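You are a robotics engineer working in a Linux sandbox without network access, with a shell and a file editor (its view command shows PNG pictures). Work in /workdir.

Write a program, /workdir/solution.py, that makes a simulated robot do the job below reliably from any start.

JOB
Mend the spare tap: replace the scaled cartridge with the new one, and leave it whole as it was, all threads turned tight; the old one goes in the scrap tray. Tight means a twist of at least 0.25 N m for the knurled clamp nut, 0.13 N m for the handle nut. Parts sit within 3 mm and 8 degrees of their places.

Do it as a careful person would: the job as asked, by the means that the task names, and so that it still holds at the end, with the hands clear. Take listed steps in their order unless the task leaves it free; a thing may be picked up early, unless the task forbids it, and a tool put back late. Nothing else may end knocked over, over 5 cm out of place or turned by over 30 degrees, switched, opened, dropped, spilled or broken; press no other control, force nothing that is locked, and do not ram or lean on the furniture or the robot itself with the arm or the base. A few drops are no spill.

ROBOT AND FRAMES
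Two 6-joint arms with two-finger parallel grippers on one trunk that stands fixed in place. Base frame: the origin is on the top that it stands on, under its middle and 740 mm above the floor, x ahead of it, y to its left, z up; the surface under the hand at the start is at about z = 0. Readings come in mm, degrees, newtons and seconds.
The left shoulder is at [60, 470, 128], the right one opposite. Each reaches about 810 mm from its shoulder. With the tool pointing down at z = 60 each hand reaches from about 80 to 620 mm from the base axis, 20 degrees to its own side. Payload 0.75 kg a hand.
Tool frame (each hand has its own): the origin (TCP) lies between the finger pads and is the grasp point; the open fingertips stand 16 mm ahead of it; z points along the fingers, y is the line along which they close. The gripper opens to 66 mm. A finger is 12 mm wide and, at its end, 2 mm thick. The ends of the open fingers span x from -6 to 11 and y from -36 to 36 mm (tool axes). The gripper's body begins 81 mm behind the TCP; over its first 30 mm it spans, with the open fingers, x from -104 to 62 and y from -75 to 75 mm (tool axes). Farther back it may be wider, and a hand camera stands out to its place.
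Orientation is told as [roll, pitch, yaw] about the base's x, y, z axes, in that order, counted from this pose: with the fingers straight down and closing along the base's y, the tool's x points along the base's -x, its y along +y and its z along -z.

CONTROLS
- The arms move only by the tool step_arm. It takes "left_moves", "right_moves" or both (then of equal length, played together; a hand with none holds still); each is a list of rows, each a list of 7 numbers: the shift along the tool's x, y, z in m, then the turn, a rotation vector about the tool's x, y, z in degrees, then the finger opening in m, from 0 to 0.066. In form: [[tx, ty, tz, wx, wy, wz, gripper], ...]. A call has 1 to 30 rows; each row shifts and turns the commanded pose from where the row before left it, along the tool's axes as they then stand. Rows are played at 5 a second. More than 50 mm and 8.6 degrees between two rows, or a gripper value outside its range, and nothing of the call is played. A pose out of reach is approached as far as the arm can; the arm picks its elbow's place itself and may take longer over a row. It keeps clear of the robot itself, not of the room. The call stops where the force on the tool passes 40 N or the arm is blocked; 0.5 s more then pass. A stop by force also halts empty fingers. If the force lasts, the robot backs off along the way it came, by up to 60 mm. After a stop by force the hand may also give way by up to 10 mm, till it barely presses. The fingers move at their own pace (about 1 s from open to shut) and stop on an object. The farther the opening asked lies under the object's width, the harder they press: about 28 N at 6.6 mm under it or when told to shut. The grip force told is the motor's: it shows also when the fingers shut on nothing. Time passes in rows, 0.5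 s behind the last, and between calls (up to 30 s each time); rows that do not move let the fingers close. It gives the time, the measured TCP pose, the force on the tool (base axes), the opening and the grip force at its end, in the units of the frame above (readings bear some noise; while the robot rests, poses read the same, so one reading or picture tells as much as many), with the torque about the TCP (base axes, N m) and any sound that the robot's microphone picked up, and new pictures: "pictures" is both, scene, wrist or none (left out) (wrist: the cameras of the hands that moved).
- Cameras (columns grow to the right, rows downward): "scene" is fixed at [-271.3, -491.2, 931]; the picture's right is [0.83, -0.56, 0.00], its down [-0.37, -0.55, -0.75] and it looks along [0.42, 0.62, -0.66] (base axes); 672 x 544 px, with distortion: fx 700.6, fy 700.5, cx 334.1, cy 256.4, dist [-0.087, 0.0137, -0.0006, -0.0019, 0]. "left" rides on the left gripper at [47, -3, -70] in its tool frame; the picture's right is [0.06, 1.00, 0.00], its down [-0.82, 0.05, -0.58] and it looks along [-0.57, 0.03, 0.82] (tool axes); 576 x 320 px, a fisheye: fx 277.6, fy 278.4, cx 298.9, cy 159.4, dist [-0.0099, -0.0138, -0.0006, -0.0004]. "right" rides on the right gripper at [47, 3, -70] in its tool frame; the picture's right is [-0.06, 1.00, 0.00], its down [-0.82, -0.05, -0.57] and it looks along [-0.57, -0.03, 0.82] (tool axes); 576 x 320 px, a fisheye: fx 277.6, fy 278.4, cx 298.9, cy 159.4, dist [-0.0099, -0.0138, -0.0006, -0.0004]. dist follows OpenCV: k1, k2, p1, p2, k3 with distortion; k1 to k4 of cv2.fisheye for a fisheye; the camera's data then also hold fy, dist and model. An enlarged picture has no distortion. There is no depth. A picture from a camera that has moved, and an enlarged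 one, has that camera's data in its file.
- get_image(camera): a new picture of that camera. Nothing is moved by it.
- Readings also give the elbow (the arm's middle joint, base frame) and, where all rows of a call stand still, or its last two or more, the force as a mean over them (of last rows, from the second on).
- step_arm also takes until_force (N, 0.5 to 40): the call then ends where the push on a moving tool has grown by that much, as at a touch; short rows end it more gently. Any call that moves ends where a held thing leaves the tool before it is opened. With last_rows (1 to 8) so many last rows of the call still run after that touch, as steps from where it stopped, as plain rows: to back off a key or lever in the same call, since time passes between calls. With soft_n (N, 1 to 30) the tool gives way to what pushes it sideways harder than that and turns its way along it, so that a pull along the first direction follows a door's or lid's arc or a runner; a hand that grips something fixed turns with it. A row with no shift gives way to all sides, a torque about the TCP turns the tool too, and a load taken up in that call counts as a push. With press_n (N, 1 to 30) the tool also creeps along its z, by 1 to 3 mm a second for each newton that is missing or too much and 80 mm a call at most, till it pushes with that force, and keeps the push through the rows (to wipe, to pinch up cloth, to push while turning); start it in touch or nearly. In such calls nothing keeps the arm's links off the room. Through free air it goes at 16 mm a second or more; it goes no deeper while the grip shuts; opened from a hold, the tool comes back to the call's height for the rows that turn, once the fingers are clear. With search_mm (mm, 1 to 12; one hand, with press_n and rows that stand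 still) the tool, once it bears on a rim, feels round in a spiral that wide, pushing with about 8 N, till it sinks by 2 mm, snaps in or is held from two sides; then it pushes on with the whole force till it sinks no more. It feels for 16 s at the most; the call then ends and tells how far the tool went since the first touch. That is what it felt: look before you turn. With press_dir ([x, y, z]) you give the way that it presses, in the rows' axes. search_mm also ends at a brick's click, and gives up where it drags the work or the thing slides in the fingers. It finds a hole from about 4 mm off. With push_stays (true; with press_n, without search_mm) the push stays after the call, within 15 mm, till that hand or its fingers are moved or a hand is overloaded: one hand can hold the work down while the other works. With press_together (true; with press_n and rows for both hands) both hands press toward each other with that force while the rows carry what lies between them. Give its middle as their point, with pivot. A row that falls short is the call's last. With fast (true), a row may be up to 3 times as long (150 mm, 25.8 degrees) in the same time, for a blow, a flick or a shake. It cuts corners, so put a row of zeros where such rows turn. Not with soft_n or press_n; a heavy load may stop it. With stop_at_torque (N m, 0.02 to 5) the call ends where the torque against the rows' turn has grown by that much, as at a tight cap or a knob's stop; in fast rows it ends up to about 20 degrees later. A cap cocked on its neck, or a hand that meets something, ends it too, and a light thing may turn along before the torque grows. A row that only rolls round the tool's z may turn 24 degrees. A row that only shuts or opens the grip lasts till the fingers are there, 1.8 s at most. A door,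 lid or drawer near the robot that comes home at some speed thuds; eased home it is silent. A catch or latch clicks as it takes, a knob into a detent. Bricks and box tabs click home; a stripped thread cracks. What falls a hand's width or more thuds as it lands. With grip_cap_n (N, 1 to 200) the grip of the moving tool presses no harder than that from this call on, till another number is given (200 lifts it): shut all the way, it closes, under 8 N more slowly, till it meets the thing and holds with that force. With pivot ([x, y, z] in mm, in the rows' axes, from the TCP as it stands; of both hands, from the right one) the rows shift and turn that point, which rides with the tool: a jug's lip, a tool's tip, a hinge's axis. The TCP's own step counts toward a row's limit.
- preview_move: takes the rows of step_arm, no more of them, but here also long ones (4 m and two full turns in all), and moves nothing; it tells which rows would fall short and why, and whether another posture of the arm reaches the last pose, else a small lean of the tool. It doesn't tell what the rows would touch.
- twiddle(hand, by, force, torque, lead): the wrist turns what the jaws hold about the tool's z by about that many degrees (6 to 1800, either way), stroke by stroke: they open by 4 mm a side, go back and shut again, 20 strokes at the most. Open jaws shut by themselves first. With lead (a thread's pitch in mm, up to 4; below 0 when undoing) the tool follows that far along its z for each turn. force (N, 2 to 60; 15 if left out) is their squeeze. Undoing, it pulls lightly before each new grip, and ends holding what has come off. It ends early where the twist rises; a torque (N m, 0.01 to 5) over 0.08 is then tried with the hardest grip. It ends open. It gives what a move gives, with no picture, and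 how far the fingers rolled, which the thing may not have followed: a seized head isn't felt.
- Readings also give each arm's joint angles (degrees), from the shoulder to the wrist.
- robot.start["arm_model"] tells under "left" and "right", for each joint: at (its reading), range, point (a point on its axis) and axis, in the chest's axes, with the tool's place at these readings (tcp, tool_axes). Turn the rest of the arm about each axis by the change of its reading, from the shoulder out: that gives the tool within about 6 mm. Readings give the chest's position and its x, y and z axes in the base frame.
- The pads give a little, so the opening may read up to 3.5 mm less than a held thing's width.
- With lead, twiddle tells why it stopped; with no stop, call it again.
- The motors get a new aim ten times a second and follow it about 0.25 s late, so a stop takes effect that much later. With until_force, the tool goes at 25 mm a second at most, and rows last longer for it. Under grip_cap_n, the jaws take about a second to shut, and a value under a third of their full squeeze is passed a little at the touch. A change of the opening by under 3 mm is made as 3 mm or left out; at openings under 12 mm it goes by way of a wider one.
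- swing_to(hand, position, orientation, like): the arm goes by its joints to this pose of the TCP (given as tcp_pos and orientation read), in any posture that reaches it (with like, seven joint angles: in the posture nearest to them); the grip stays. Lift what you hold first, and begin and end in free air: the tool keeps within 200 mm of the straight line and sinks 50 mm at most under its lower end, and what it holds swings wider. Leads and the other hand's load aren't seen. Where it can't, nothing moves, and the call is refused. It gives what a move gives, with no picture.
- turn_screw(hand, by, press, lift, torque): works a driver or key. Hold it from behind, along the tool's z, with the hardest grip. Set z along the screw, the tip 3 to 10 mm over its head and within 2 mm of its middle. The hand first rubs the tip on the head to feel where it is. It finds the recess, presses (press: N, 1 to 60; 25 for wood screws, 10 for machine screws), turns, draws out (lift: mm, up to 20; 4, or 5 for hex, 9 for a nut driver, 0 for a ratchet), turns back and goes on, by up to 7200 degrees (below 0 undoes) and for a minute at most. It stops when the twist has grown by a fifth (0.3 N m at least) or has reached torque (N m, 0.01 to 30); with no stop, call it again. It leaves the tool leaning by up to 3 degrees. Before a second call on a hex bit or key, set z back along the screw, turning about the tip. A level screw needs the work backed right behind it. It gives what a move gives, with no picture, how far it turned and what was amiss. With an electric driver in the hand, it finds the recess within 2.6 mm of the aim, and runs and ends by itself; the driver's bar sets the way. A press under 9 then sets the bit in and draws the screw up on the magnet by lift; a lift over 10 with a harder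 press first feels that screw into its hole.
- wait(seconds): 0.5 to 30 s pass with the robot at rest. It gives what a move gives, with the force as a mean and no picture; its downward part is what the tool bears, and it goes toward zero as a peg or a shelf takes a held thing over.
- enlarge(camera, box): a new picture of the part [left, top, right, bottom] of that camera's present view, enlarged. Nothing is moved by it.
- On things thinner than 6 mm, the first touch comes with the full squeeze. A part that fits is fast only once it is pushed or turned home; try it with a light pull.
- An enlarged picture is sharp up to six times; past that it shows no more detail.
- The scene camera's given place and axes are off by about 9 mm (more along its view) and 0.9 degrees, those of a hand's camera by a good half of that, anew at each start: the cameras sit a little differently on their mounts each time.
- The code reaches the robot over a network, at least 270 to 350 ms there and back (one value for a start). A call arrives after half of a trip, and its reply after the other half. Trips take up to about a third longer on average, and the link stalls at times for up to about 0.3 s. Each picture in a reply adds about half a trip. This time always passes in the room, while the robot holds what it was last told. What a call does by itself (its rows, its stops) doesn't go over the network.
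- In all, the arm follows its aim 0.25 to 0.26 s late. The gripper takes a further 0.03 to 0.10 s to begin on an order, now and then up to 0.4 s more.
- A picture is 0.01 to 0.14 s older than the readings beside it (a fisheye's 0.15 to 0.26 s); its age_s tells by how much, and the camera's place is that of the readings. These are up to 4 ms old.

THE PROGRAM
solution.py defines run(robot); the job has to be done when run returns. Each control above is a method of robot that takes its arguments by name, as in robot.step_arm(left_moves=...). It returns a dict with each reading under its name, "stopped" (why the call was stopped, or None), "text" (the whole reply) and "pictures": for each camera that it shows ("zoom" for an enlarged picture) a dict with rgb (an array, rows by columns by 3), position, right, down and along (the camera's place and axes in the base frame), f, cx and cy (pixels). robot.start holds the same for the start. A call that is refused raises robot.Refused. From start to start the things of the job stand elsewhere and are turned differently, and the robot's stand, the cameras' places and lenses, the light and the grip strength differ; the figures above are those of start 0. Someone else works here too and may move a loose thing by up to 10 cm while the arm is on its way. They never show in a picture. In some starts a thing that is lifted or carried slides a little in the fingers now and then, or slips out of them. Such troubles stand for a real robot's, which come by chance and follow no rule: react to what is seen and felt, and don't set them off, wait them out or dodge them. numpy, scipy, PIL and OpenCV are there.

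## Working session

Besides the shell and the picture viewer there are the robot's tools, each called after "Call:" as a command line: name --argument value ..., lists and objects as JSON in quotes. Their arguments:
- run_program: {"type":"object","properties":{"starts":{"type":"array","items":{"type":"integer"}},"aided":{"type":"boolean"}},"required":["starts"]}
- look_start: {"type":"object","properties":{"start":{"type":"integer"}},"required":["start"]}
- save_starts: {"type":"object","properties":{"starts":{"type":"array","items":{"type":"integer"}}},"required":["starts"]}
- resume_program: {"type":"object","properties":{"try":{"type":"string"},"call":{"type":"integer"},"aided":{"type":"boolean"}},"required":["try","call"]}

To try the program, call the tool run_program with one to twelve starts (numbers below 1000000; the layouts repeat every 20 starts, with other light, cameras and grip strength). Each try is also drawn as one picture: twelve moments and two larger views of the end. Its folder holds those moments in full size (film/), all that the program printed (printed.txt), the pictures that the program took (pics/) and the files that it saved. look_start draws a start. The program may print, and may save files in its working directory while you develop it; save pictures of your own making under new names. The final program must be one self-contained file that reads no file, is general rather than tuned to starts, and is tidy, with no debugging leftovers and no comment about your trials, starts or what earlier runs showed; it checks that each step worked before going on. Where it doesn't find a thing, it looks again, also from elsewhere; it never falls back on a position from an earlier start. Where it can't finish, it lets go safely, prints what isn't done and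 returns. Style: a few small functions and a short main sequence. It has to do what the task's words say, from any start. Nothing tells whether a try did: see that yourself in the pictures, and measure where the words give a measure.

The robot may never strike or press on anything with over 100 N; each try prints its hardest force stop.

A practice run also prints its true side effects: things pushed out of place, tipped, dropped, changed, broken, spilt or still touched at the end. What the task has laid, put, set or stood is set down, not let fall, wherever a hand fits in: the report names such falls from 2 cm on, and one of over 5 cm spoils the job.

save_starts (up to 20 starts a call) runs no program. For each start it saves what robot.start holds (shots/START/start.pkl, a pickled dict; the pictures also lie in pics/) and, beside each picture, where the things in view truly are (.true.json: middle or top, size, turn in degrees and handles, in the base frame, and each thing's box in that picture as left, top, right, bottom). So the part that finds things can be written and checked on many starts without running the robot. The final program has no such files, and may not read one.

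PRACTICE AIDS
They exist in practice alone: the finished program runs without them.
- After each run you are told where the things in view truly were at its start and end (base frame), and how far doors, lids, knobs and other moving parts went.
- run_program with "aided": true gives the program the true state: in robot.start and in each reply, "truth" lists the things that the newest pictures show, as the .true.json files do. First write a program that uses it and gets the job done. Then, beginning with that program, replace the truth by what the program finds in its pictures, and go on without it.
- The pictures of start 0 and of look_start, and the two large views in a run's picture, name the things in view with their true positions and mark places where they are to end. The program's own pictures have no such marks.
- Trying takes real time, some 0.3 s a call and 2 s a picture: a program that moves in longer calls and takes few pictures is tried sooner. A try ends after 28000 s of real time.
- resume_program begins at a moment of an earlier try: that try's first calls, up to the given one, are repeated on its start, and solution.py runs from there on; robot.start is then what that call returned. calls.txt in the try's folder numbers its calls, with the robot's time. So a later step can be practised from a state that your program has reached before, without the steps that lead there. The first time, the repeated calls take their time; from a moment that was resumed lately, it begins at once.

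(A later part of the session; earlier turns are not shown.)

Call:
run_program --starts '[183,184,185,186,187,188,189,190,191,194,196,200]'

```text
start 183: the program ran to its end; ended at 1426 s after 787 calls; force stops 0; side effects: none; picture: runs/057_start183/film.png
truly, at the start (base frame, mm): new cartridge middle [224.0, -13.0, 41.0], turned -42.0 degrees; tap handle middle [270.0, 187.0, 154.0], turned -180.0 degrees; dome cover middle [270.0, 152.0, 117.0], turned 180.0 degrees; handle nut middle [270.0, 153.0, 174.0], turned -180.0 degrees; scrap top [361.0, -62.0, 4.0], turned -88.0 degrees; sediment cartridge middle [305.0, -332.0, 50.0], turned -90.0 degrees; water filter base middle [270.0, -568.0, 34.0], turned -90.0 degrees; carbon cartridge middle [205.0, -332.0, 50.0], turned -90.0 degrees; housing seal middle [405.0, -477.0, 19.0], turned -90.0 degrees; mineral cartridge middle [405.0, -332.0, 50.0], turned -90.0 degrees; housing seal middle [405.0, -567.0, 19.0], turned -90.0 degrees; leaflet middle [549.0, 255.0, 133.0], turned -86.0 degrees; spare tap body middle [270.0, 193.0, 58.0], turned 180.0 degrees; seal rest middle [405.0, -567.0, 8.0], turned -90.0 degrees; housing seal middle [405.0, -658.0, 19.0], turned -90.0 degrees; leaflet middle [576.0, -567.0, 133.0], turned -90.0 degrees
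truly, at the end (base frame, mm): tap handle middle [272.0, 187.0, 154.0], turned 178.0 degrees; dome cover middle [270.0, 152.0, 117.0], turned -179.0 degrees; handle nut middle [270.0, 152.0, 174.0], turned -32.0 degrees; scaled cartridge middle [360.0, -53.0, 45.0], turned -180.0 degrees; scrap top [361.0, -63.0, 4.0], turned -88.0 degrees; spare tap body middle [270.0, 193.0, 58.0], turned -180.0 degrees; sediment cartridge middle [305.0, -332.0, 50.0], turned -90.0 degrees; water filter base middle [270.0, -568.0, 34.0], turned -90.0 degrees; carbon cartridge middle [205.0, -332.0, 50.0], turned -90.0 degrees; housing seal middle [405.0, -477.0, 19.0], turned -90.0 degrees; mineral cartridge middle [405.0, -332.0, 50.0], turned -90.0 degrees; housing seal middle [405.0, -567.0, 19.0], turned -90.0 degrees; seal rest middle [405.0, -567.0, 8.0], turned -90.0 degrees; leaflet middle [549.0, 255.0, 133.0], turned -86.0 degrees; housing seal middle [405.0, -658.0, 19.0], turned -90.0 degrees; leaflet middle [576.0, -567.0, 133.0], turned -90.0 degrees
The clamp nut is tight, at 0.48 N m.
The handle nut is tight, at 0.31 N m.
Done.

start 184: the program ran to its end; ended at 1615 s after 915 calls; force stops 0; side effects: none; picture: runs/057_start184/film.png
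truly, at the start (base frame, mm): new cartridge middle [154.0, 23.0, 41.0], turned -43.0 degrees; tap handle middle [270.0, 187.0, 154.0], turned -180.0 degrees; dome cover middle [270.0, 152.0, 117.0], turned 180.0 degrees; handle nut middle [270.0, 153.0, 174.0], turned -180.0 degrees; scrap top [299.0, -78.0, 4.0], turned 133.0 degrees; sediment cartridge middle [305.0, -332.0, 50.0], turned -90.0 degrees; water filter base middle [270.0, -568.0, 34.0], turned -90.0 degrees; carbon cartridge middle [205.0, -332.0, 50.0], turned -90.0 degrees; mineral cartridge middle [405.0, -332.0, 50.0], turned -90.0 degrees; housing seal middle [405.0, -477.0, 19.0], turned -90.0 degrees; spare tap body middle [270.0, 193.0, 58.0], turned 180.0 degrees; housing seal middle [405.0, -567.0, 19.0], turned -90.0 degrees; seal rest middle [405.0, -567.0, 8.0], turned -90.0 degrees; leaflet middle [539.0, 229.0, 133.0], turned -92.0 degrees; leaflet middle [576.0, -567.0, 133.0], turned -90.0 degrees; housing seal middle [405.0, -658.0, 19.0], turned -90.0 degrees
truly, at the end (base frame, mm): tap handle middle [271.0, 187.0, 154.0], turned 179.0 degrees; dome cover middle [270.0, 152.0, 117.0], turned 180.0 degrees; handle nut middle [270.0, 152.0, 174.0], turned -19.0 degrees; scaled cartridge middle [295.0, -71.0, 45.0], turned 174.0 degrees; scrap top [299.0, -79.0, 4.0], turned 133.0 degrees; spare tap body middle [270.0, 193.0, 58.0], turned 180.0 degrees; sediment cartridge middle [305.0, -332.0, 50.0], turned -90.0 degrees; water filter base middle [270.0, -568.0, 34.0], turned -90.0 degrees; carbon cartridge middle [205.0, -332.0, 50.0], turned -90.0 degrees; mineral cartridge middle [405.0, -332.0, 50.0], turned -90.0 degrees; housing seal middle [405.0, -477.0, 19.0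], turned -90.0 degrees; housing seal middle [405.0, -567.0, 19.0], turned -90.0 degrees; seal rest middle [405.0, -567.0, 8.0], turned -90.0 degrees; leaflet middle [539.0, 229.0, 133.0], turned -92.0 degrees; leaflet middle [576.0, -567.0, 133.0], turned -90.0 degrees; housing seal middle [405.0, -658.0, 19.0], turned -90.0 degrees
The clamp nut is tight, at 0.46 N m.
Mishap: the dome cover is not where it was.
The handle nut is tight, at 0.23 N m.
Done.

start 185: the program ran to its end; ended at 1497 s after 865 calls; force stops 0; side effects: none; picture: runs/057_start185/film.png
truly, at the start (base frame, mm): new cartridge middle [170.0, 42.0, 41.0], turned 70.0 degrees; tap handle middle [270.0, 237.0, 154.0], turned -180.0 degrees; dome cover middle [270.0, 202.0, 117.0], turned 180.0 degrees; handle nut middle [270.0, 203.0, 174.0], turned -180.0 degrees; scrap top [314.0, -1.0, 4.0], turned -40.0 degrees; water filter base middle [270.0, -518.0, 34.0], turned -90.0 degrees; housing seal middle [405.0, -427.0, 19.0], turned -90.0 degrees; housing seal middle [405.0, -517.0, 19.0], turned -90.0 degrees; sediment cartridge middle [305.0, -282.0, 50.0], turned -90.0 degrees; seal rest middle [405.0, -517.0, 8.0], turned -90.0 degrees; carbon cartridge middle [205.0, -282.0, 50.0], turned -90.0 degrees; mineral cartridge middle [405.0, -282.0, 50.0], turned -90.0 degrees; housing seal middle [405.0, -607.0, 19.0], turned -90.0 degrees; spare tap body middle [270.0, 243.0, 58.0], turned 180.0 degrees; leaflet middle [576.0, -517.0, 133.0], turned -90.0 degrees; leaflet middle [531.0, 283.0, 133.0], turned -89.0 degrees
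truly, at the end (base frame, mm): tap handle middle [271.0, 237.0, 154.0], turned 179.0 degrees; dome cover middle [270.0, 202.0, 117.0], turned -179.0 degrees; handle nut middle [270.0, 202.0, 174.0], turned -24.0 degrees; scaled cartridge middle [315.0, -1.0, 45.0], turned 178.0 degrees; scrap top [314.0, -2.0, 4.0], turned -40.0 degrees; spare tap body middle [270.0, 243.0, 58.0], turned 180.0 degrees; water filter base middle [270.0, -518.0, 34.0], turned -90.0 degrees; housing seal middle [405.0, -427.0, 19.0], turned -90.0 degrees; housing seal middle [405.0, -517.0, 19.0], turned -90.0 degrees; sediment cartridge middle [305.0, -282.0, 50.0], turned -90.0 degrees; seal rest middle [405.0, -517.0, 8.0], turned -90.0 degrees; carbon cartridge middle [205.0, -282.0, 50.0], turned -90.0 degrees; mineral cartridge middle [405.0, -282.0, 50.0], turned -90.0 degrees; leaflet middle [531.0, 283.0, 133.0], turned -89.0 degrees; housing seal middle [405.0, -607.0, 19.0], turned -90.0 degrees; leaflet middle [576.0, -517.0, 133.0], turned -90.0 degrees
The clamp nut is tight, at 0.62 N m.
The handle nut is tight, at 0.31 N m.
Done.

start 186: the program ran to its end; ended at 1566 s after 886 calls; force stops 0; side effects: none; picture: runs/057_start186/film.png
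truly, at the start (base frame, mm): new cartridge middle [128.0, -53.0, 41.0], turned 131.0 degrees; tap handle middle [270.0, 187.0, 154.0], turned -180.0 degrees; dome cover middle [270.0, 152.0, 117.0], turned 180.0 degrees; handle nut middle [270.0, 153.0, 174.0], turned -180.0 degrees; scrap top [338.0, -22.0, 4.0], turned -85.0 degrees; sediment cartridge middle [305.0, -332.0, 50.0], turned -90.0 degrees; water filter base middle [270.0, -568.0, 34.0], turned -90.0 degrees; carbon cartridge middle [205.0, -332.0, 50.0], turned -90.0 degrees; housing seal middle [405.0, -477.0, 19.0], turned -90.0 degrees; mineral cartridge middle [405.0, -332.0, 50.0], turned -90.0 degrees; housing seal middle [405.0, -567.0, 19.0], turned -90.0 degrees; seal rest middle [405.0, -567.0, 8.0], turned -90.0 degrees; leaflet middle [545.0, 161.0, 133.0], turned -82.0 degrees; spare tap body middle [270.0, 193.0, 58.0], turned 180.0 degrees; leaflet middle [576.0, -567.0, 133.0], turned -90.0 degrees; housing seal middle [405.0, -658.0, 19.0], turned -90.0 degrees
truly, at the end (base frame, mm): tap handle middle [270.0, 187.0, 154.0], turned -180.0 degrees; dome cover middle [270.0, 152.0, 117.0], turned 180.0 degrees; handle nut middle [270.0, 152.0, 174.0], turned -35.0 degrees; scaled cartridge middle [335.0, -13.0, 45.0], turned 180.0 degrees; scrap top [338.0, -22.0, 4.0], turned -85.0 degrees; spare tap body middle [270.0, 193.0, 58.0], turned 180.0 degrees; sediment cartridge middle [305.0, -332.0, 50.0], turned -90.0 degrees; water filter base middle [270.0, -568.0, 34.0], turned -90.0 degrees; carbon cartridge middle [205.0, -332.0, 50.0], turned -90.0 degrees; housing seal middle [405.0, -477.0, 19.0], turned -90.0 degrees; mineral cartridge middle [405.0, -332.0, 50.0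], turned -90.0 degrees; housing seal middle [405.0, -567.0, 19.0], turned -90.0 degrees; seal rest middle [405.0, -567.0, 8.0], turned -90.0 degrees; leaflet middle [545.0, 161.0, 133.0], turned -82.0 degrees; scrap tray middle [338.0, -22.0, 11.0], turned -85.0 degrees; leaflet middle [576.0, -567.0, 133.0], turned -90.0 degrees
The clamp nut is tight, at 0.49 N m.
The handle nut is tight, at 0.28 N m.
Done.

start 187: the program ran to its end; ended at 1470 s after 867 calls; force stops 0; side effects: none; picture: runs/057_start187/film.png
truly, at the start (base frame, mm): new cartridge middle [264.0, -24.0, 41.0], turned 81.0 degrees; tap handle middle [320.0, 187.0, 154.0], turned -180.0 degrees; dome cover middle [320.0, 152.0, 117.0], turned 180.0 degrees; handle nut middle [320.0, 153.0, 174.0], turned -180.0 degrees; scrap top [428.0, -22.0, 4.0], turned -104.0 degrees; carbon cartridge middle [255.0, -332.0, 50.0], turned -90.0 degrees; sediment cartridge middle [355.0, -332.0, 50.0], turned -90.0 degrees; water filter base middle [320.0, -568.0, 34.0], turned -90.0 degrees; spare tap body middle [320.0, 193.0, 58.0], turned 180.0 degrees; mineral cartridge middle [455.0, -332.0, 50.0], turned -90.0 degrees; housing seal middle [455.0, -477.0, 19.0], turned -90.0 degrees; housing seal middle [455.0, -567.0, 19.0], turned -90.0 degrees; seal rest middle [455.0, -567.0, 8.0], turned -90.0 degrees; inlet elbow middle [275.0, -244.0, 18.0], turned -90.0 degrees; leaflet middle [595.0, 281.0, 133.0], turned -86.0 degrees; flow knob middle [375.0, -253.0, 13.0], turned -90.0 degrees
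truly, at the end (base frame, mm): tap handle middle [320.0, 187.0, 154.0], turned 180.0 degrees; dome cover middle [320.0, 153.0, 117.0], turned -178.0 degrees; handle nut middle [320.0, 153.0, 174.0], turned -23.0 degrees; scaled cartridge middle [420.0, -14.0, 45.0], turned -173.0 degrees; scrap top [428.0, -23.0, 4.0], turned -104.0 degrees; spare tap body middle [320.0, 193.0, 58.0], turned 180.0 degrees; carbon cartridge middle [255.0, -332.0, 50.0], turned -90.0 degrees; sediment cartridge middle [355.0, -332.0, 50.0], turned -90.0 degrees; water filter base middle [320.0, -568.0, 34.0], turned -90.0 degrees; mineral cartridge middle [455.0, -332.0, 50.0], turned -90.0 degrees; housing seal middle [455.0, -477.0, 19.0], turned -90.0 degrees; housing seal middle [455.0, -567.0, 19.0], turned -90.0 degrees; seal rest middle [455.0, -567.0, 8.0], turned -90.0 degrees; scrap tray middle [428.0, -23.0, 11.0], turned -104.0 degrees; leaflet middle [595.0, 281.0, 133.0], turned -86.0 degrees; inlet elbow middle [275.0, -244.0, 18.0], turned -90.0 degrees
The clamp nut is tight, at 0.49 N m.
The handle nut is tight, at 0.32 N m.
Done.

start 188: the program ran to its end; ended at 1402 s after 795 calls; force stops 0; side effects: none; picture: runs/057_start188/film.png
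truly, at the start (base frame, mm): new cartridge middle [340.0, 70.0, 41.0], turned -11.0 degrees; tap handle middle [270.0, 237.0, 154.0], turned -180.0 degrees; dome cover middle [270.0, 202.0, 117.0], turned 180.0 degrees; handle nut middle [270.0, 203.0, 174.0], turned -180.0 degrees; scrap top [304.0, -42.0, 4.0], turned -96.0 degrees; water filter base middle [270.0, -518.0, 34.0], turned -90.0 degrees; spare tap body middle [270.0, 243.0, 58.0], turned 180.0 degrees; leaflet middle [561.0, 206.0, 133.0], turned -94.0 degrees; housing seal middle [405.0, -427.0, 19.0], turned -90.0 degrees; housing seal middle [405.0, -517.0, 19.0], turned -90.0 degrees; sediment cartridge middle [305.0, -282.0, 50.0], turned -90.0 degrees; seal rest middle [405.0, -517.0, 8.0], turned -90.0 degrees; carbon cartridge middle [205.0, -282.0, 50.0], turned -90.0 degrees; mineral cartridge middle [405.0, -282.0, 50.0], turned -90.0 degrees; housing seal middle [405.0, -607.0, 19.0], turned -90.0 degrees; leaflet middle [576.0, -517.0, 133.0], turned -90.0 degrees
truly, at the end (base frame, mm): tap handle middle [269.0, 237.0, 154.0], turned -179.0 degrees; dome cover middle [270.0, 202.0, 117.0], turned -180.0 degrees; handle nut middle [270.0, 202.0, 174.0], turned -79.0 degrees; scaled cartridge middle [303.0, -35.0, 45.0], turned 177.0 degrees; scrap top [304.0, -42.0, 4.0], turned -96.0 degrees; spare tap body middle [270.0, 243.0, 58.0], turned -180.0 degrees; water filter base middle [270.0, -518.0, 34.0], turned -90.0 degrees; housing seal middle [405.0, -427.0, 19.0], turned -90.0 degrees; housing seal middle [405.0, -517.0, 19.0], turned -90.0 degrees; sediment cartridge middle [305.0, -282.0, 50.0], turned -90.0 degrees; seal rest middle [405.0, -517.0, 8.0], turned -90.0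 degrees; carbon cartridge middle [205.0, -282.0, 50.0], turned -90.0 degrees; mineral cartridge middle [405.0, -282.0, 50.0], turned -90.0 degrees; housing seal middle [405.0, -607.0, 19.0], turned -90.0 degrees; leaflet middle [576.0, -517.0, 133.0], turned -90.0 degrees; leaflet middle [561.0, 206.0, 133.0], turned -94.0 degrees
The clamp nut is tight, at 0.47 N m.
The handle nut is tight, at 0.29 N m.
Done.

start 189: the program ran to its end; ended at 1468 s after 867 calls; force stops 0; side effects: none; picture: runs/057_start189/film.png
truly, at the start (base frame, mm): new cartridge middle [312.0, 60.0, 41.0], turned -24.0 degrees; tap handle middle [320.0, 237.0, 154.0], turned -180.0 degrees; dome cover middle [320.0, 202.0, 117.0], turned 180.0 degrees; handle nut middle [320.0, 203.0, 174.0], turned -180.0 degrees; scrap top [331.0, -80.0, 4.0], turned -99.0 degrees; leaflet middle [547.0, 295.0, 133.0], turned -101.0 degrees; water filter base middle [320.0, -518.0, 34.0], turned -90.0 degrees; spare tap body middle [320.0, 243.0, 58.0], turned 180.0 degrees; carbon cartridge middle [255.0, -282.0, 50.0], turned -90.0 degrees; sediment cartridge middle [355.0, -282.0, 50.0], turned -90.0 degrees; housing seal middle [455.0, -427.0, 19.0], turned -90.0 degrees; housing seal middle [455.0, -517.0, 19.0], turned -90.0 degrees; seal rest middle [455.0, -517.0, 8.0], turned -90.0 degrees; mineral cartridge middle [455.0, -282.0, 50.0], turned -90.0 degrees; housing seal middle [455.0, -607.0, 19.0], turned -90.0 degrees; leaflet middle [626.0, -517.0, 133.0], turned -90.0 degrees
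truly, at the end (base frame, mm): tap handle middle [320.0, 237.0, 154.0], turned 179.0 degrees; dome cover middle [320.0, 203.0, 117.0], turned 180.0 degrees; handle nut middle [320.0, 203.0, 174.0], turned -42.0 degrees; scaled cartridge middle [330.0, -71.0, 45.0], turned 176.0 degrees; scrap top [332.0, -81.0, 4.0], turned -100.0 degrees; spare tap body middle [320.0, 243.0, 58.0], turned 180.0 degrees; water filter base middle [320.0, -518.0, 34.0], turned -90.0 degrees; leaflet middle [547.0, 295.0, 133.0], turned -101.0 degrees; carbon cartridge middle [255.0, -282.0, 50.0], turned -90.0 degrees; sediment cartridge middle [355.0, -282.0, 50.0], turned -90.0 degrees; housing seal middle [455.0, -427.0, 19.0], turned -90.0 degrees; housing seal middle [455.0, -517.0, 19.0], turned -90.0 degrees; seal rest middle [455.0, -517.0, 8.0], turned -90.0 degrees; mineral cartridge middle [455.0, -282.0, 50.0], turned -90.0 degrees; housing seal middle [455.0, -607.0, 19.0], turned -90.0 degrees; leaflet middle [626.0, -517.0, 133.0], turned -90.0 degrees
The clamp nut is tight, at 0.46 N m.
The handle nut is tight, at 0.30 N m.
Done.

start 190: the program ran to its end; ended at 1412 s after 782 calls; force stops 0; side effects: none; picture: runs/057_start190/film.png
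truly, at the start (base frame, mm): new cartridge middle [228.0, 84.0, 41.0], turned -152.0 degrees; tap handle middle [320.0, 237.0, 154.0], turned -180.0 degrees; dome cover middle [320.0, 202.0, 117.0], turned 180.0 degrees; handle nut middle [320.0, 203.0, 174.0], turned -180.0 degrees; scrap top [367.0, 1.0, 4.0], turned 32.0 degrees; water filter base middle [320.0, -518.0, 34.0], turned -90.0 degrees; spare tap body middle [320.0, 243.0, 58.0], turned 180.0 degrees; carbon cartridge middle [255.0, -282.0, 50.0], turned -90.0 degrees; sediment cartridge middle [355.0, -282.0, 50.0], turned -90.0 degrees; housing seal middle [455.0, -427.0, 19.0], turned -90.0 degrees; housing seal middle [455.0, -517.0, 19.0], turned -90.0 degrees; seal rest middle [455.0, -517.0, 8.0], turned -90.0 degrees; mineral cartridge middle [455.0, -282.0, 50.0], turned -90.0 degrees; housing seal middle [455.0, -607.0, 19.0], turned -90.0 degrees; leaflet middle [626.0, -517.0, 133.0], turned -90.0 degrees; inlet elbow middle [275.0, -194.0, 18.0], turned -90.0 degrees
truly, at the end (base frame, mm): tap handle middle [321.0, 237.0, 154.0], turned 179.0 degrees; dome cover middle [320.0, 202.0, 117.0], turned -180.0 degrees; handle nut middle [320.0, 202.0, 174.0], turned -44.0 degrees; scaled cartridge middle [368.0, 0.0, 45.0], turned -176.0 degrees; scrap top [367.0, 0.0, 4.0], turned 32.0 degrees; spare tap body middle [320.0, 243.0, 58.0], turned 180.0 degrees; water filter base middle [320.0, -518.0, 34.0], turned -90.0 degrees; leaflet middle [572.0, 171.0, 133.0], turned -93.0 degrees; carbon cartridge middle [255.0, -282.0, 50.0], turned -90.0 degrees; sediment cartridge middle [355.0, -282.0, 50.0], turned -90.0 degrees; housing seal middle [455.0, -427.0, 19.0], turned -90.0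 degrees; housing seal middle [455.0, -517.0, 19.0], turned -90.0 degrees; seal rest middle [455.0, -517.0, 8.0], turned -90.0 degrees; scrap tray middle [367.0, 0.0, 11.0], turned 32.0 degrees; mineral cartridge middle [455.0, -282.0, 50.0], turned -90.0 degrees; housing seal middle [455.0, -607.0, 19.0], turned -90.0 degrees
The clamp nut is tight, at 0.47 N m.
The handle nut is tight, at 0.30 N m.
Done.

start 191: the program ran to its end; ended at 1701 s after 990 calls; force stops 0; side effects: none; picture: runs/057_start191/film.png
truly, at the start (base frame, mm): new cartridge middle [317.0, -165.0, 41.0], turned -58.0 degrees; tap handle middle [320.0, 187.0, 154.0], turned -180.0 degrees; dome cover middle [320.0, 153.0, 117.0], turned -180.0 degrees; handle nut middle [320.0, 153.0, 174.0], turned -180.0 degrees; scrap top [377.0, -1.0, 4.0], turned -89.0 degrees; spare tap body middle [320.0, 193.0, 58.0], turned -180.0 degrees; scrap tray middle [377.0, -1.0, 11.0], turned -89.0 degrees; small plastic tub middle [155.0, -187.0, 32.0], turned -85.0 degrees; inlet elbow middle [275.0, -244.0, 18.0], turned -90.0 degrees; flow knob middle [375.0, -252.0, 13.0], turned -90.0 degrees; carbon cartridge middle [255.0, -332.0, 50.0], turned -90.0 degrees; sediment cartridge middle [355.0, -332.0, 50.0], turned -90.0 degrees; leaflet middle [610.0, 75.0, 133.0], turned -85.0 degrees; mineral cartridge middle [455.0, -332.0, 50.0], turned -90.0 degrees
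truly, at the end (base frame, mm): tap handle middle [321.0, 187.0, 154.0], turned 179.0 degrees; dome cover middle [320.0, 153.0, 117.0], turned -179.0 degrees; handle nut middle [320.0, 153.0, 174.0], turned -23.0 degrees; scaled cartridge middle [377.0, 3.0, 45.0], turned -175.0 degrees; scrap top [378.0, -2.0, 4.0], turned -89.0 degrees; spare tap body middle [320.0, 193.0, 58.0], turned 180.0 degrees; carbon cartridge middle [255.0, -332.0, 50.0], turned -90.0 degrees; sediment cartridge middle [355.0, -332.0, 50.0], turned -90.0 degrees; water filter base middle [320.0, -567.0, 34.0], turned -90.0 degrees; housing seal middle [455.0, -477.0, 19.0], turned -90.0 degrees; mineral cartridge middle [455.0, -332.0, 50.0], turned -90.0 degrees; scrap tray middle [378.0, -2.0, 11.0], turned -89.0 degrees; housing seal middle [455.0, -567.0, 19.0], turned -90.0 degrees; seal rest middle [455.0, -567.0, 8.0], turned -90.0 degrees; leaflet middle [610.0, 75.0, 133.0], turned -85.0 degrees; inlet elbow middle [275.0, -244.0, 18.0], turned -90.0 degrees
The clamp nut is tight, at 0.49 N m.
Mishap: the stop ring is not where it was.
The handle nut is tight, at 0.22 N m.
Done.

start 194: the program ran to its end; ended at 1570 s after 944 calls; force stops 0; side effects: none; picture: runs/057_start194/film.png
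truly, at the start (base frame, mm): new cartridge middle [148.0, 34.0, 41.0], turned 169.0 degrees; tap handle middle [270.0, 237.0, 154.0], turned -180.0 degrees; dome cover middle [270.0, 202.0, 117.0], turned 180.0 degrees; handle nut middle [270.0, 203.0, 174.0], turned -180.0 degrees; scrap top [285.0, 8.0, 4.0], turned -88.0 degrees; water filter base middle [270.0, -518.0, 34.0], turned -90.0 degrees; housing seal middle [405.0, -427.0, 19.0], turned -90.0 degrees; housing seal middle [405.0, -517.0, 19.0], turned -90.0 degrees; sediment cartridge middle [305.0, -282.0, 50.0], turned -90.0 degrees; seal rest middle [405.0, -517.0, 8.0], turned -90.0 degrees; carbon cartridge middle [205.0, -282.0, 50.0], turned -90.0 degrees; mineral cartridge middle [405.0, -282.0, 50.0], turned -90.0 degrees; leaflet middle [505.0, 258.0, 133.0], turned -80.0 degrees; housing seal middle [405.0, -607.0, 19.0], turned -90.0 degrees; leaflet middle [576.0, -517.0, 133.0], turned -90.0 degrees; spare tap body middle [270.0, 243.0, 58.0], turned 180.0 degrees
truly, at the end (base frame, mm): tap handle middle [270.0, 237.0, 154.0], turned -180.0 degrees; dome cover middle [270.0, 202.0, 117.0], turned 180.0 degrees; handle nut middle [270.0, 202.0, 174.0], turned -20.0 degrees; scaled cartridge middle [285.0, 15.0, 45.0], turned 172.0 degrees; scrap top [285.0, 8.0, 4.0], turned -88.0 degrees; spare tap body middle [270.0, 243.0, 58.0], turned 180.0 degrees; water filter base middle [270.0, -518.0, 34.0], turned -90.0 degrees; housing seal middle [405.0, -427.0, 19.0], turned -90.0 degrees; housing seal middle [405.0, -517.0, 19.0], turned -90.0 degrees; leaflet middle [505.0, 258.0, 133.0], turned -80.0 degrees; sediment cartridge middle [305.0, -282.0, 50.0], turned -90.0 degrees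; seal rest middle [405.0, -517.0, 8.0], turned -90.0 degrees; carbon cartridge middle [205.0, -282.0, 50.0], turned -90.0 degrees; mineral cartridge middle [405.0, -282.0, 50.0], turned -90.0 degrees; housing seal middle [405.0, -607.0, 19.0], turned -90.0 degrees; scrap tray middle [285.0, 8.0, 11.0], turned -88.0 degrees
The clamp nut is tight, at 0.57 N m.
Mishap: the stop ring is not in the fingers.
The handle nut is tight, at 0.30 N m.
Done.

start 196: the program ran to its end; ended at 1506 s after 867 calls; force stops 0; side effects: none; picture: runs/057_start196/film.png
truly, at the start (base frame, mm): new cartridge middle [135.0, 90.0, 41.0], turned 161.0 degrees; tap handle middle [270.0, 237.0, 154.0], turned -180.0 degrees; dome cover middle [270.0, 202.0, 117.0], turned 180.0 degrees; handle nut middle [270.0, 203.0, 174.0], turned -180.0 degrees; scrap top [259.0, 28.0, 4.0], turned 177.0 degrees; spare tap body middle [270.0, 243.0, 58.0], turned 180.0 degrees; water filter base middle [270.0, -518.0, 34.0], turned -90.0 degrees; leaflet middle [503.0, 180.0, 133.0], turned -93.0 degrees; housing seal middle [405.0, -427.0, 19.0], turned -90.0 degrees; housing seal middle [405.0, -517.0, 19.0], turned -90.0 degrees; sediment cartridge middle [305.0, -282.0, 50.0], turned -90.0 degrees; seal rest middle [405.0, -517.0, 8.0], turned -90.0 degrees; carbon cartridge middle [205.0, -282.0, 50.0], turned -90.0 degrees; mineral cartridge middle [405.0, -282.0, 50.0], turned -90.0 degrees; housing seal middle [405.0, -607.0, 19.0], turned -90.0 degrees; leaflet middle [576.0, -517.0, 133.0], turned -90.0 degrees
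truly, at the end (base frame, mm): tap handle middle [270.0, 237.0, 154.0], turned 179.0 degrees; dome cover middle [270.0, 203.0, 117.0], turned 179.0 degrees; handle nut middle [270.0, 203.0, 174.0], turned -37.0 degrees; scaled cartridge middle [260.0, 34.0, 45.0], turned 175.0 degrees; scrap top [259.0, 28.0, 4.0], turned 177.0 degrees; spare tap body middle [270.0, 243.0, 58.0], turned 180.0 degrees; water filter base middle [270.0, -518.0, 34.0], turned -90.0 degrees; leaflet middle [503.0, 180.0, 133.0], turned -93.0 degrees; housing seal middle [405.0, -427.0, 19.0], turned -90.0 degrees; housing seal middle [405.0, -517.0, 19.0], turned -90.0 degrees; sediment cartridge middle [305.0, -282.0, 50.0], turned -90.0 degrees; seal rest middle [405.0, -517.0, 8.0], turned -90.0 degrees; carbon cartridge middle [205.0, -282.0, 50.0], turned -90.0 degrees; mineral cartridge middle [405.0, -282.0, 50.0], turned -90.0 degrees; housing seal middle [405.0, -607.0, 19.0], turned -90.0 degrees; scrap tray middle [259.0, 28.0, 11.0], turned 177.0 degrees
The clamp nut is tight, at 0.54 N m.
The handle nut is tight, at 0.28 N m.
Done.

start 200: the program ran to its end; ended at 1474 s after 838 calls; force stops 0; side effects: none; picture: runs/057_start200/film.png
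truly, at the start (base frame, mm): new cartridge middle [69.0, 69.0, 41.0], turned -1.0 degrees; tap handle middle [270.0, 237.0, 154.0], turned -180.0 degrees; dome cover middle [270.0, 202.0, 117.0], turned 180.0 degrees; handle nut middle [270.0, 203.0, 174.0], turned -180.0 degrees; scrap top [287.0, -13.0, 4.0], turned 125.0 degrees; water filter base middle [270.0, -518.0, 34.0], turned -90.0 degrees; spare tap body middle [270.0, 243.0, 58.0], turned 180.0 degrees; housing seal middle [405.0, -427.0, 19.0], turned -90.0 degrees; housing seal middle [405.0, -517.0, 19.0], turned -90.0 degrees; sediment cartridge middle [305.0, -282.0, 50.0], turned -90.0 degrees; seal rest middle [405.0, -517.0, 8.0], turned -90.0 degrees; carbon cartridge middle [205.0, -282.0, 50.0], turned -90.0 degrees; mineral cartridge middle [405.0, -282.0, 50.0], turned -90.0 degrees; housing seal middle [405.0, -607.0, 19.0], turned -90.0 degrees; leaflet middle [576.0, -517.0, 133.0], turned -90.0 degrees; flow knob middle [325.0, -203.0, 13.0], turned -90.0 degrees
truly, at the end (base frame, mm): tap handle middle [271.0, 237.0, 154.0], turned 179.0 degrees; dome cover middle [270.0, 203.0, 117.0], turned 180.0 degrees; handle nut middle [270.0, 203.0, 174.0], turned -19.0 degrees; scaled cartridge middle [287.0, -12.0, 45.0], turned 177.0 degrees; scrap top [288.0, -14.0, 4.0], turned 125.0 degrees; spare tap body middle [270.0, 243.0, 58.0], turned 180.0 degrees; water filter base middle [270.0, -518.0, 34.0], turned -90.0 degrees; housing seal middle [405.0, -427.0, 19.0], turned -90.0 degrees; housing seal middle [405.0, -517.0, 19.0], turned -90.0 degrees; sediment cartridge middle [305.0, -282.0, 50.0], turned -90.0 degrees; seal rest middle [405.0, -517.0, 8.0], turned -90.0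 degrees; carbon cartridge middle [205.0, -282.0, 50.0], turned -90.0 degrees; mineral cartridge middle [405.0, -282.0, 50.0], turned -90.0 degrees; housing seal middle [405.0, -607.0, 19.0], turned -90.0 degrees; leaflet middle [524.0, 92.0, 133.0], turned -97.0 degrees; leaflet middle [576.0, -517.0, 133.0], turned -90.0 degrees
The clamp nut is tight, at 0.51 N m.
The handle nut is tight, at 0.28 N m.
Done.
```

```bash
cd /workdir && cmp solution.py dev/v057/solution.py && python - <<'E'
import glob,cv2,numpy as np
def pics(s,kind):
    return sorted(glob.glob(f'runs/057_start{s}/pics/*_{kind}.png'),key=lambda p:int(p.split('/')[-1].split('_')[0]))
rows=[]
for s,a,b in ((184,-32,-12),(191,-42,-12),(194,-42,-12)):
    f=pics(s,'zoom')[a:b]; ims=[]
    for p in f:
        im=cv2.resize(cv2.imread(p),(150,150),interpolation=cv2.INTER_AREA); cv2.putText(im,f"{s} {p.split('/')[-1].split('_')[0]}",(3,14),0,0.5,(0,255,255),1); ims.append(im)
    rows+=[np.hstack(ims[i:i+10]) for i in range(0,len(ims),10)]
cv2.imwrite('tmp/mis057.png',np.vstack(rows))
E
```

```text
(no output)
```

View /workdir/tmp/mis057.png

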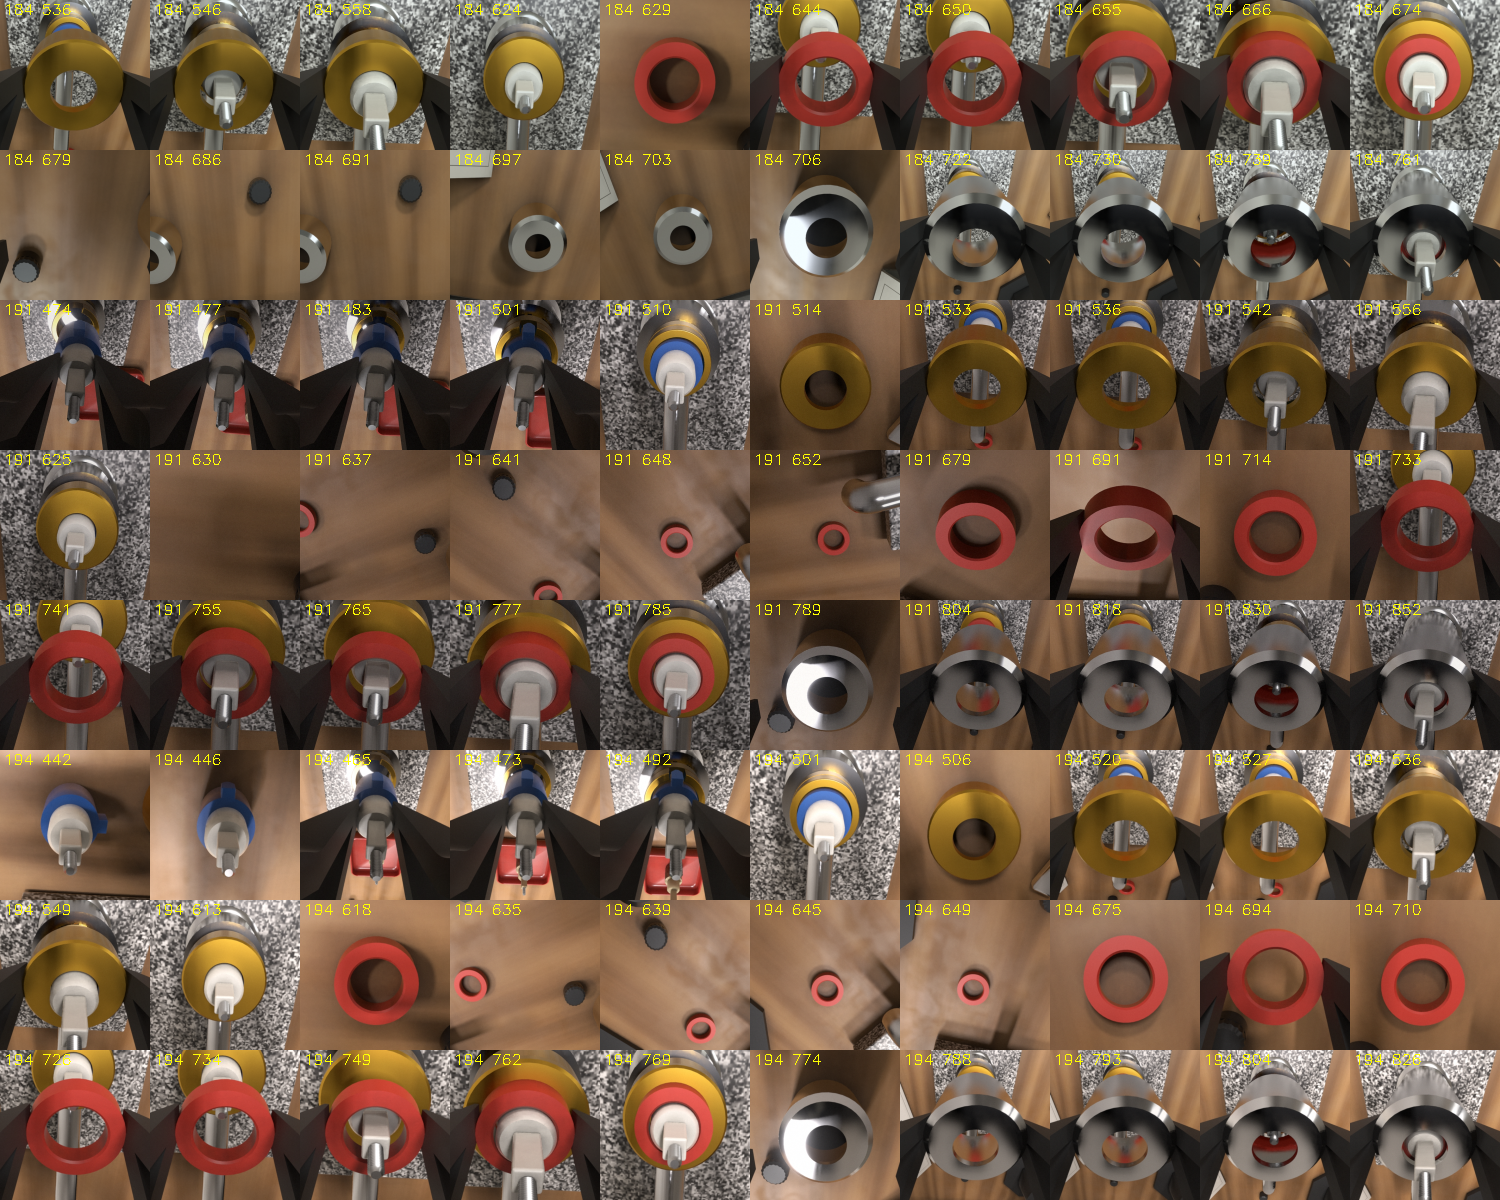

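```bash
cd /workdir && python - <<'E'
import glob,cv2,numpy as np
def pics(s): return sorted(glob.glob(f'runs/057_start{s}/pics/*_zoom.png'),key=lambda p:int(p.split('/')[-1].split('_')[0]))
cells=[]
for s in (183,184,185,186,187,188,189,190,191,194,196,200):
    ims=[cv2.resize(cv2.imread(p),(190,190),interpolation=cv2.INTER_AREA) for p in pics(s)]
    def share(im,lo,hi,box=slice(50,140)):
        h=cv2.cvtColor(im,cv2.COLOR_BGR2HSV)[box,box].astype(int); hue=(h[...,0]+10)%180-10
        return ((hue>=lo)&(hue<=hi)&(h[...,1]>110)).mean()
    ring=[im for im in ims if share(im,-6,5)>0.25][-1]
    cart=[im for im in ims if share(im,100,125)>0.04][-1]
    end=cv2.imread(sorted(glob.glob(f'runs/057_start{s}/film/*.png'))[-1]); end=cv2.resize(end[20:420,100:500],(190,190),interpolation=cv2.INTER_AREA)
    c=np.hstack([cart,ring,ims[-1],end]); cv2.putText(c,str(s),(3,18),0,0.7,(0,255,255),2); cells.append(c)
cv2.imwrite('tmp/end057.png',np.vstack([np.hstack(cells[i:i+2]) for i in range(0,12,2)]))
E
cmp solution.py runs/057_start200/solution.py && echo same-as-run
```

```text
same-as-run
```

View /workdir/tmp/end057.png

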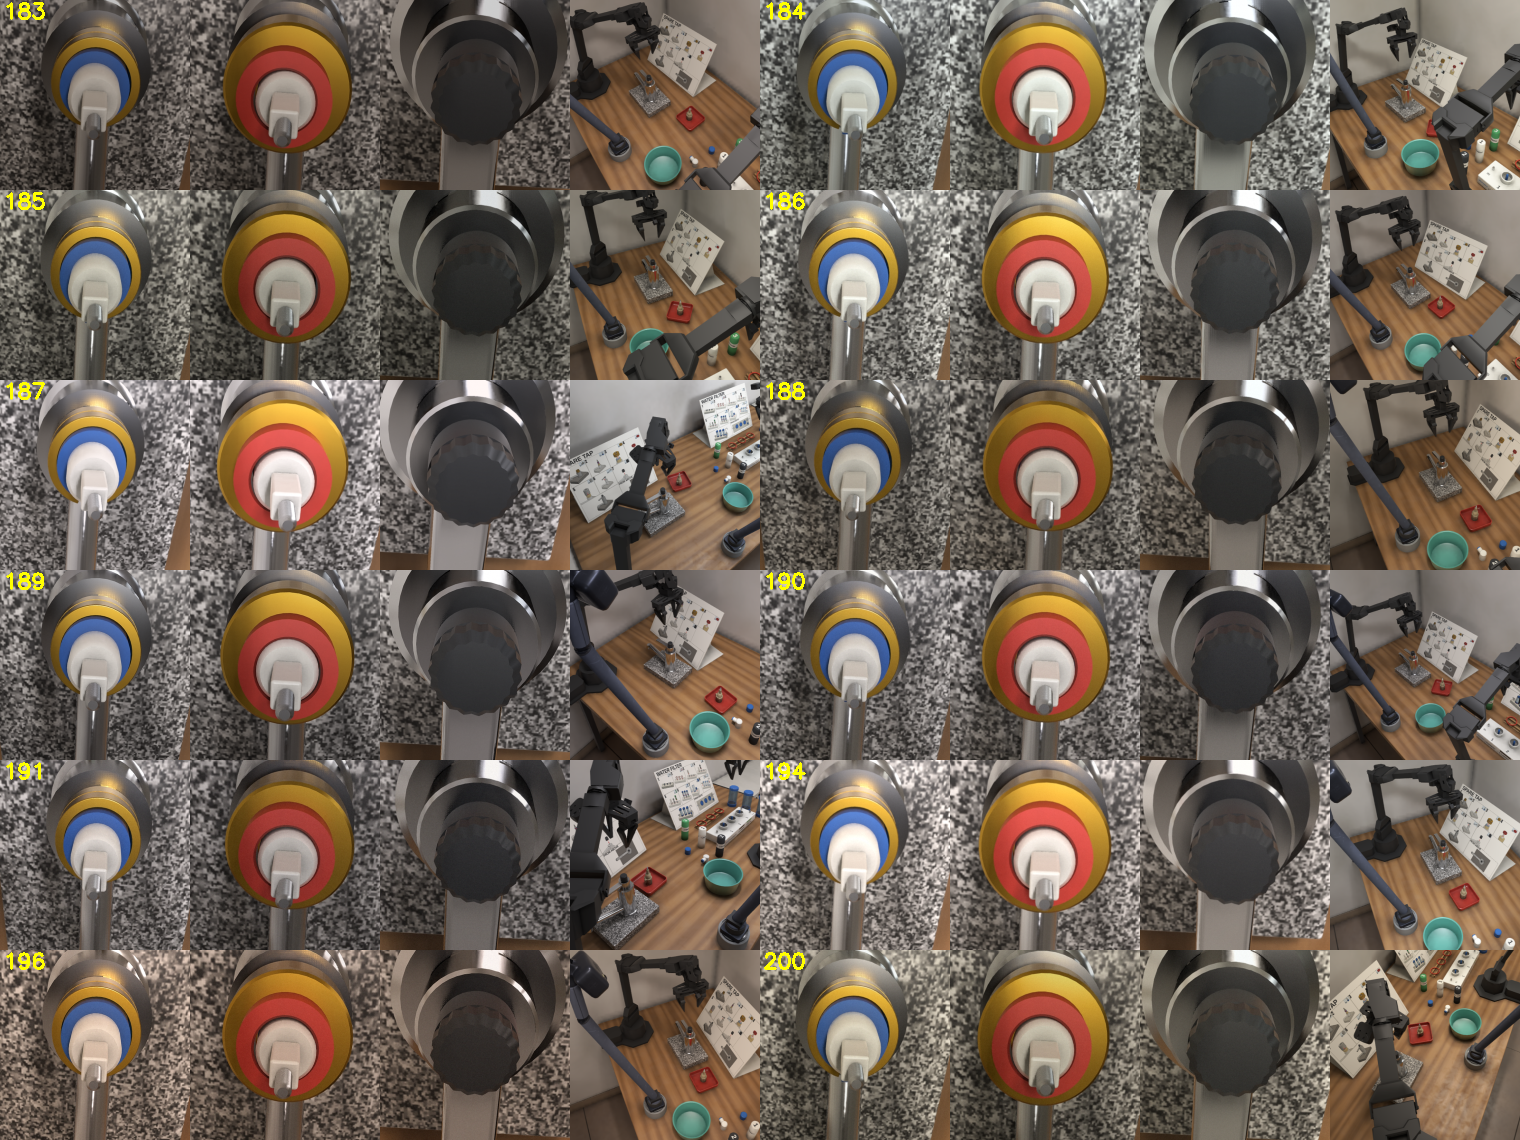

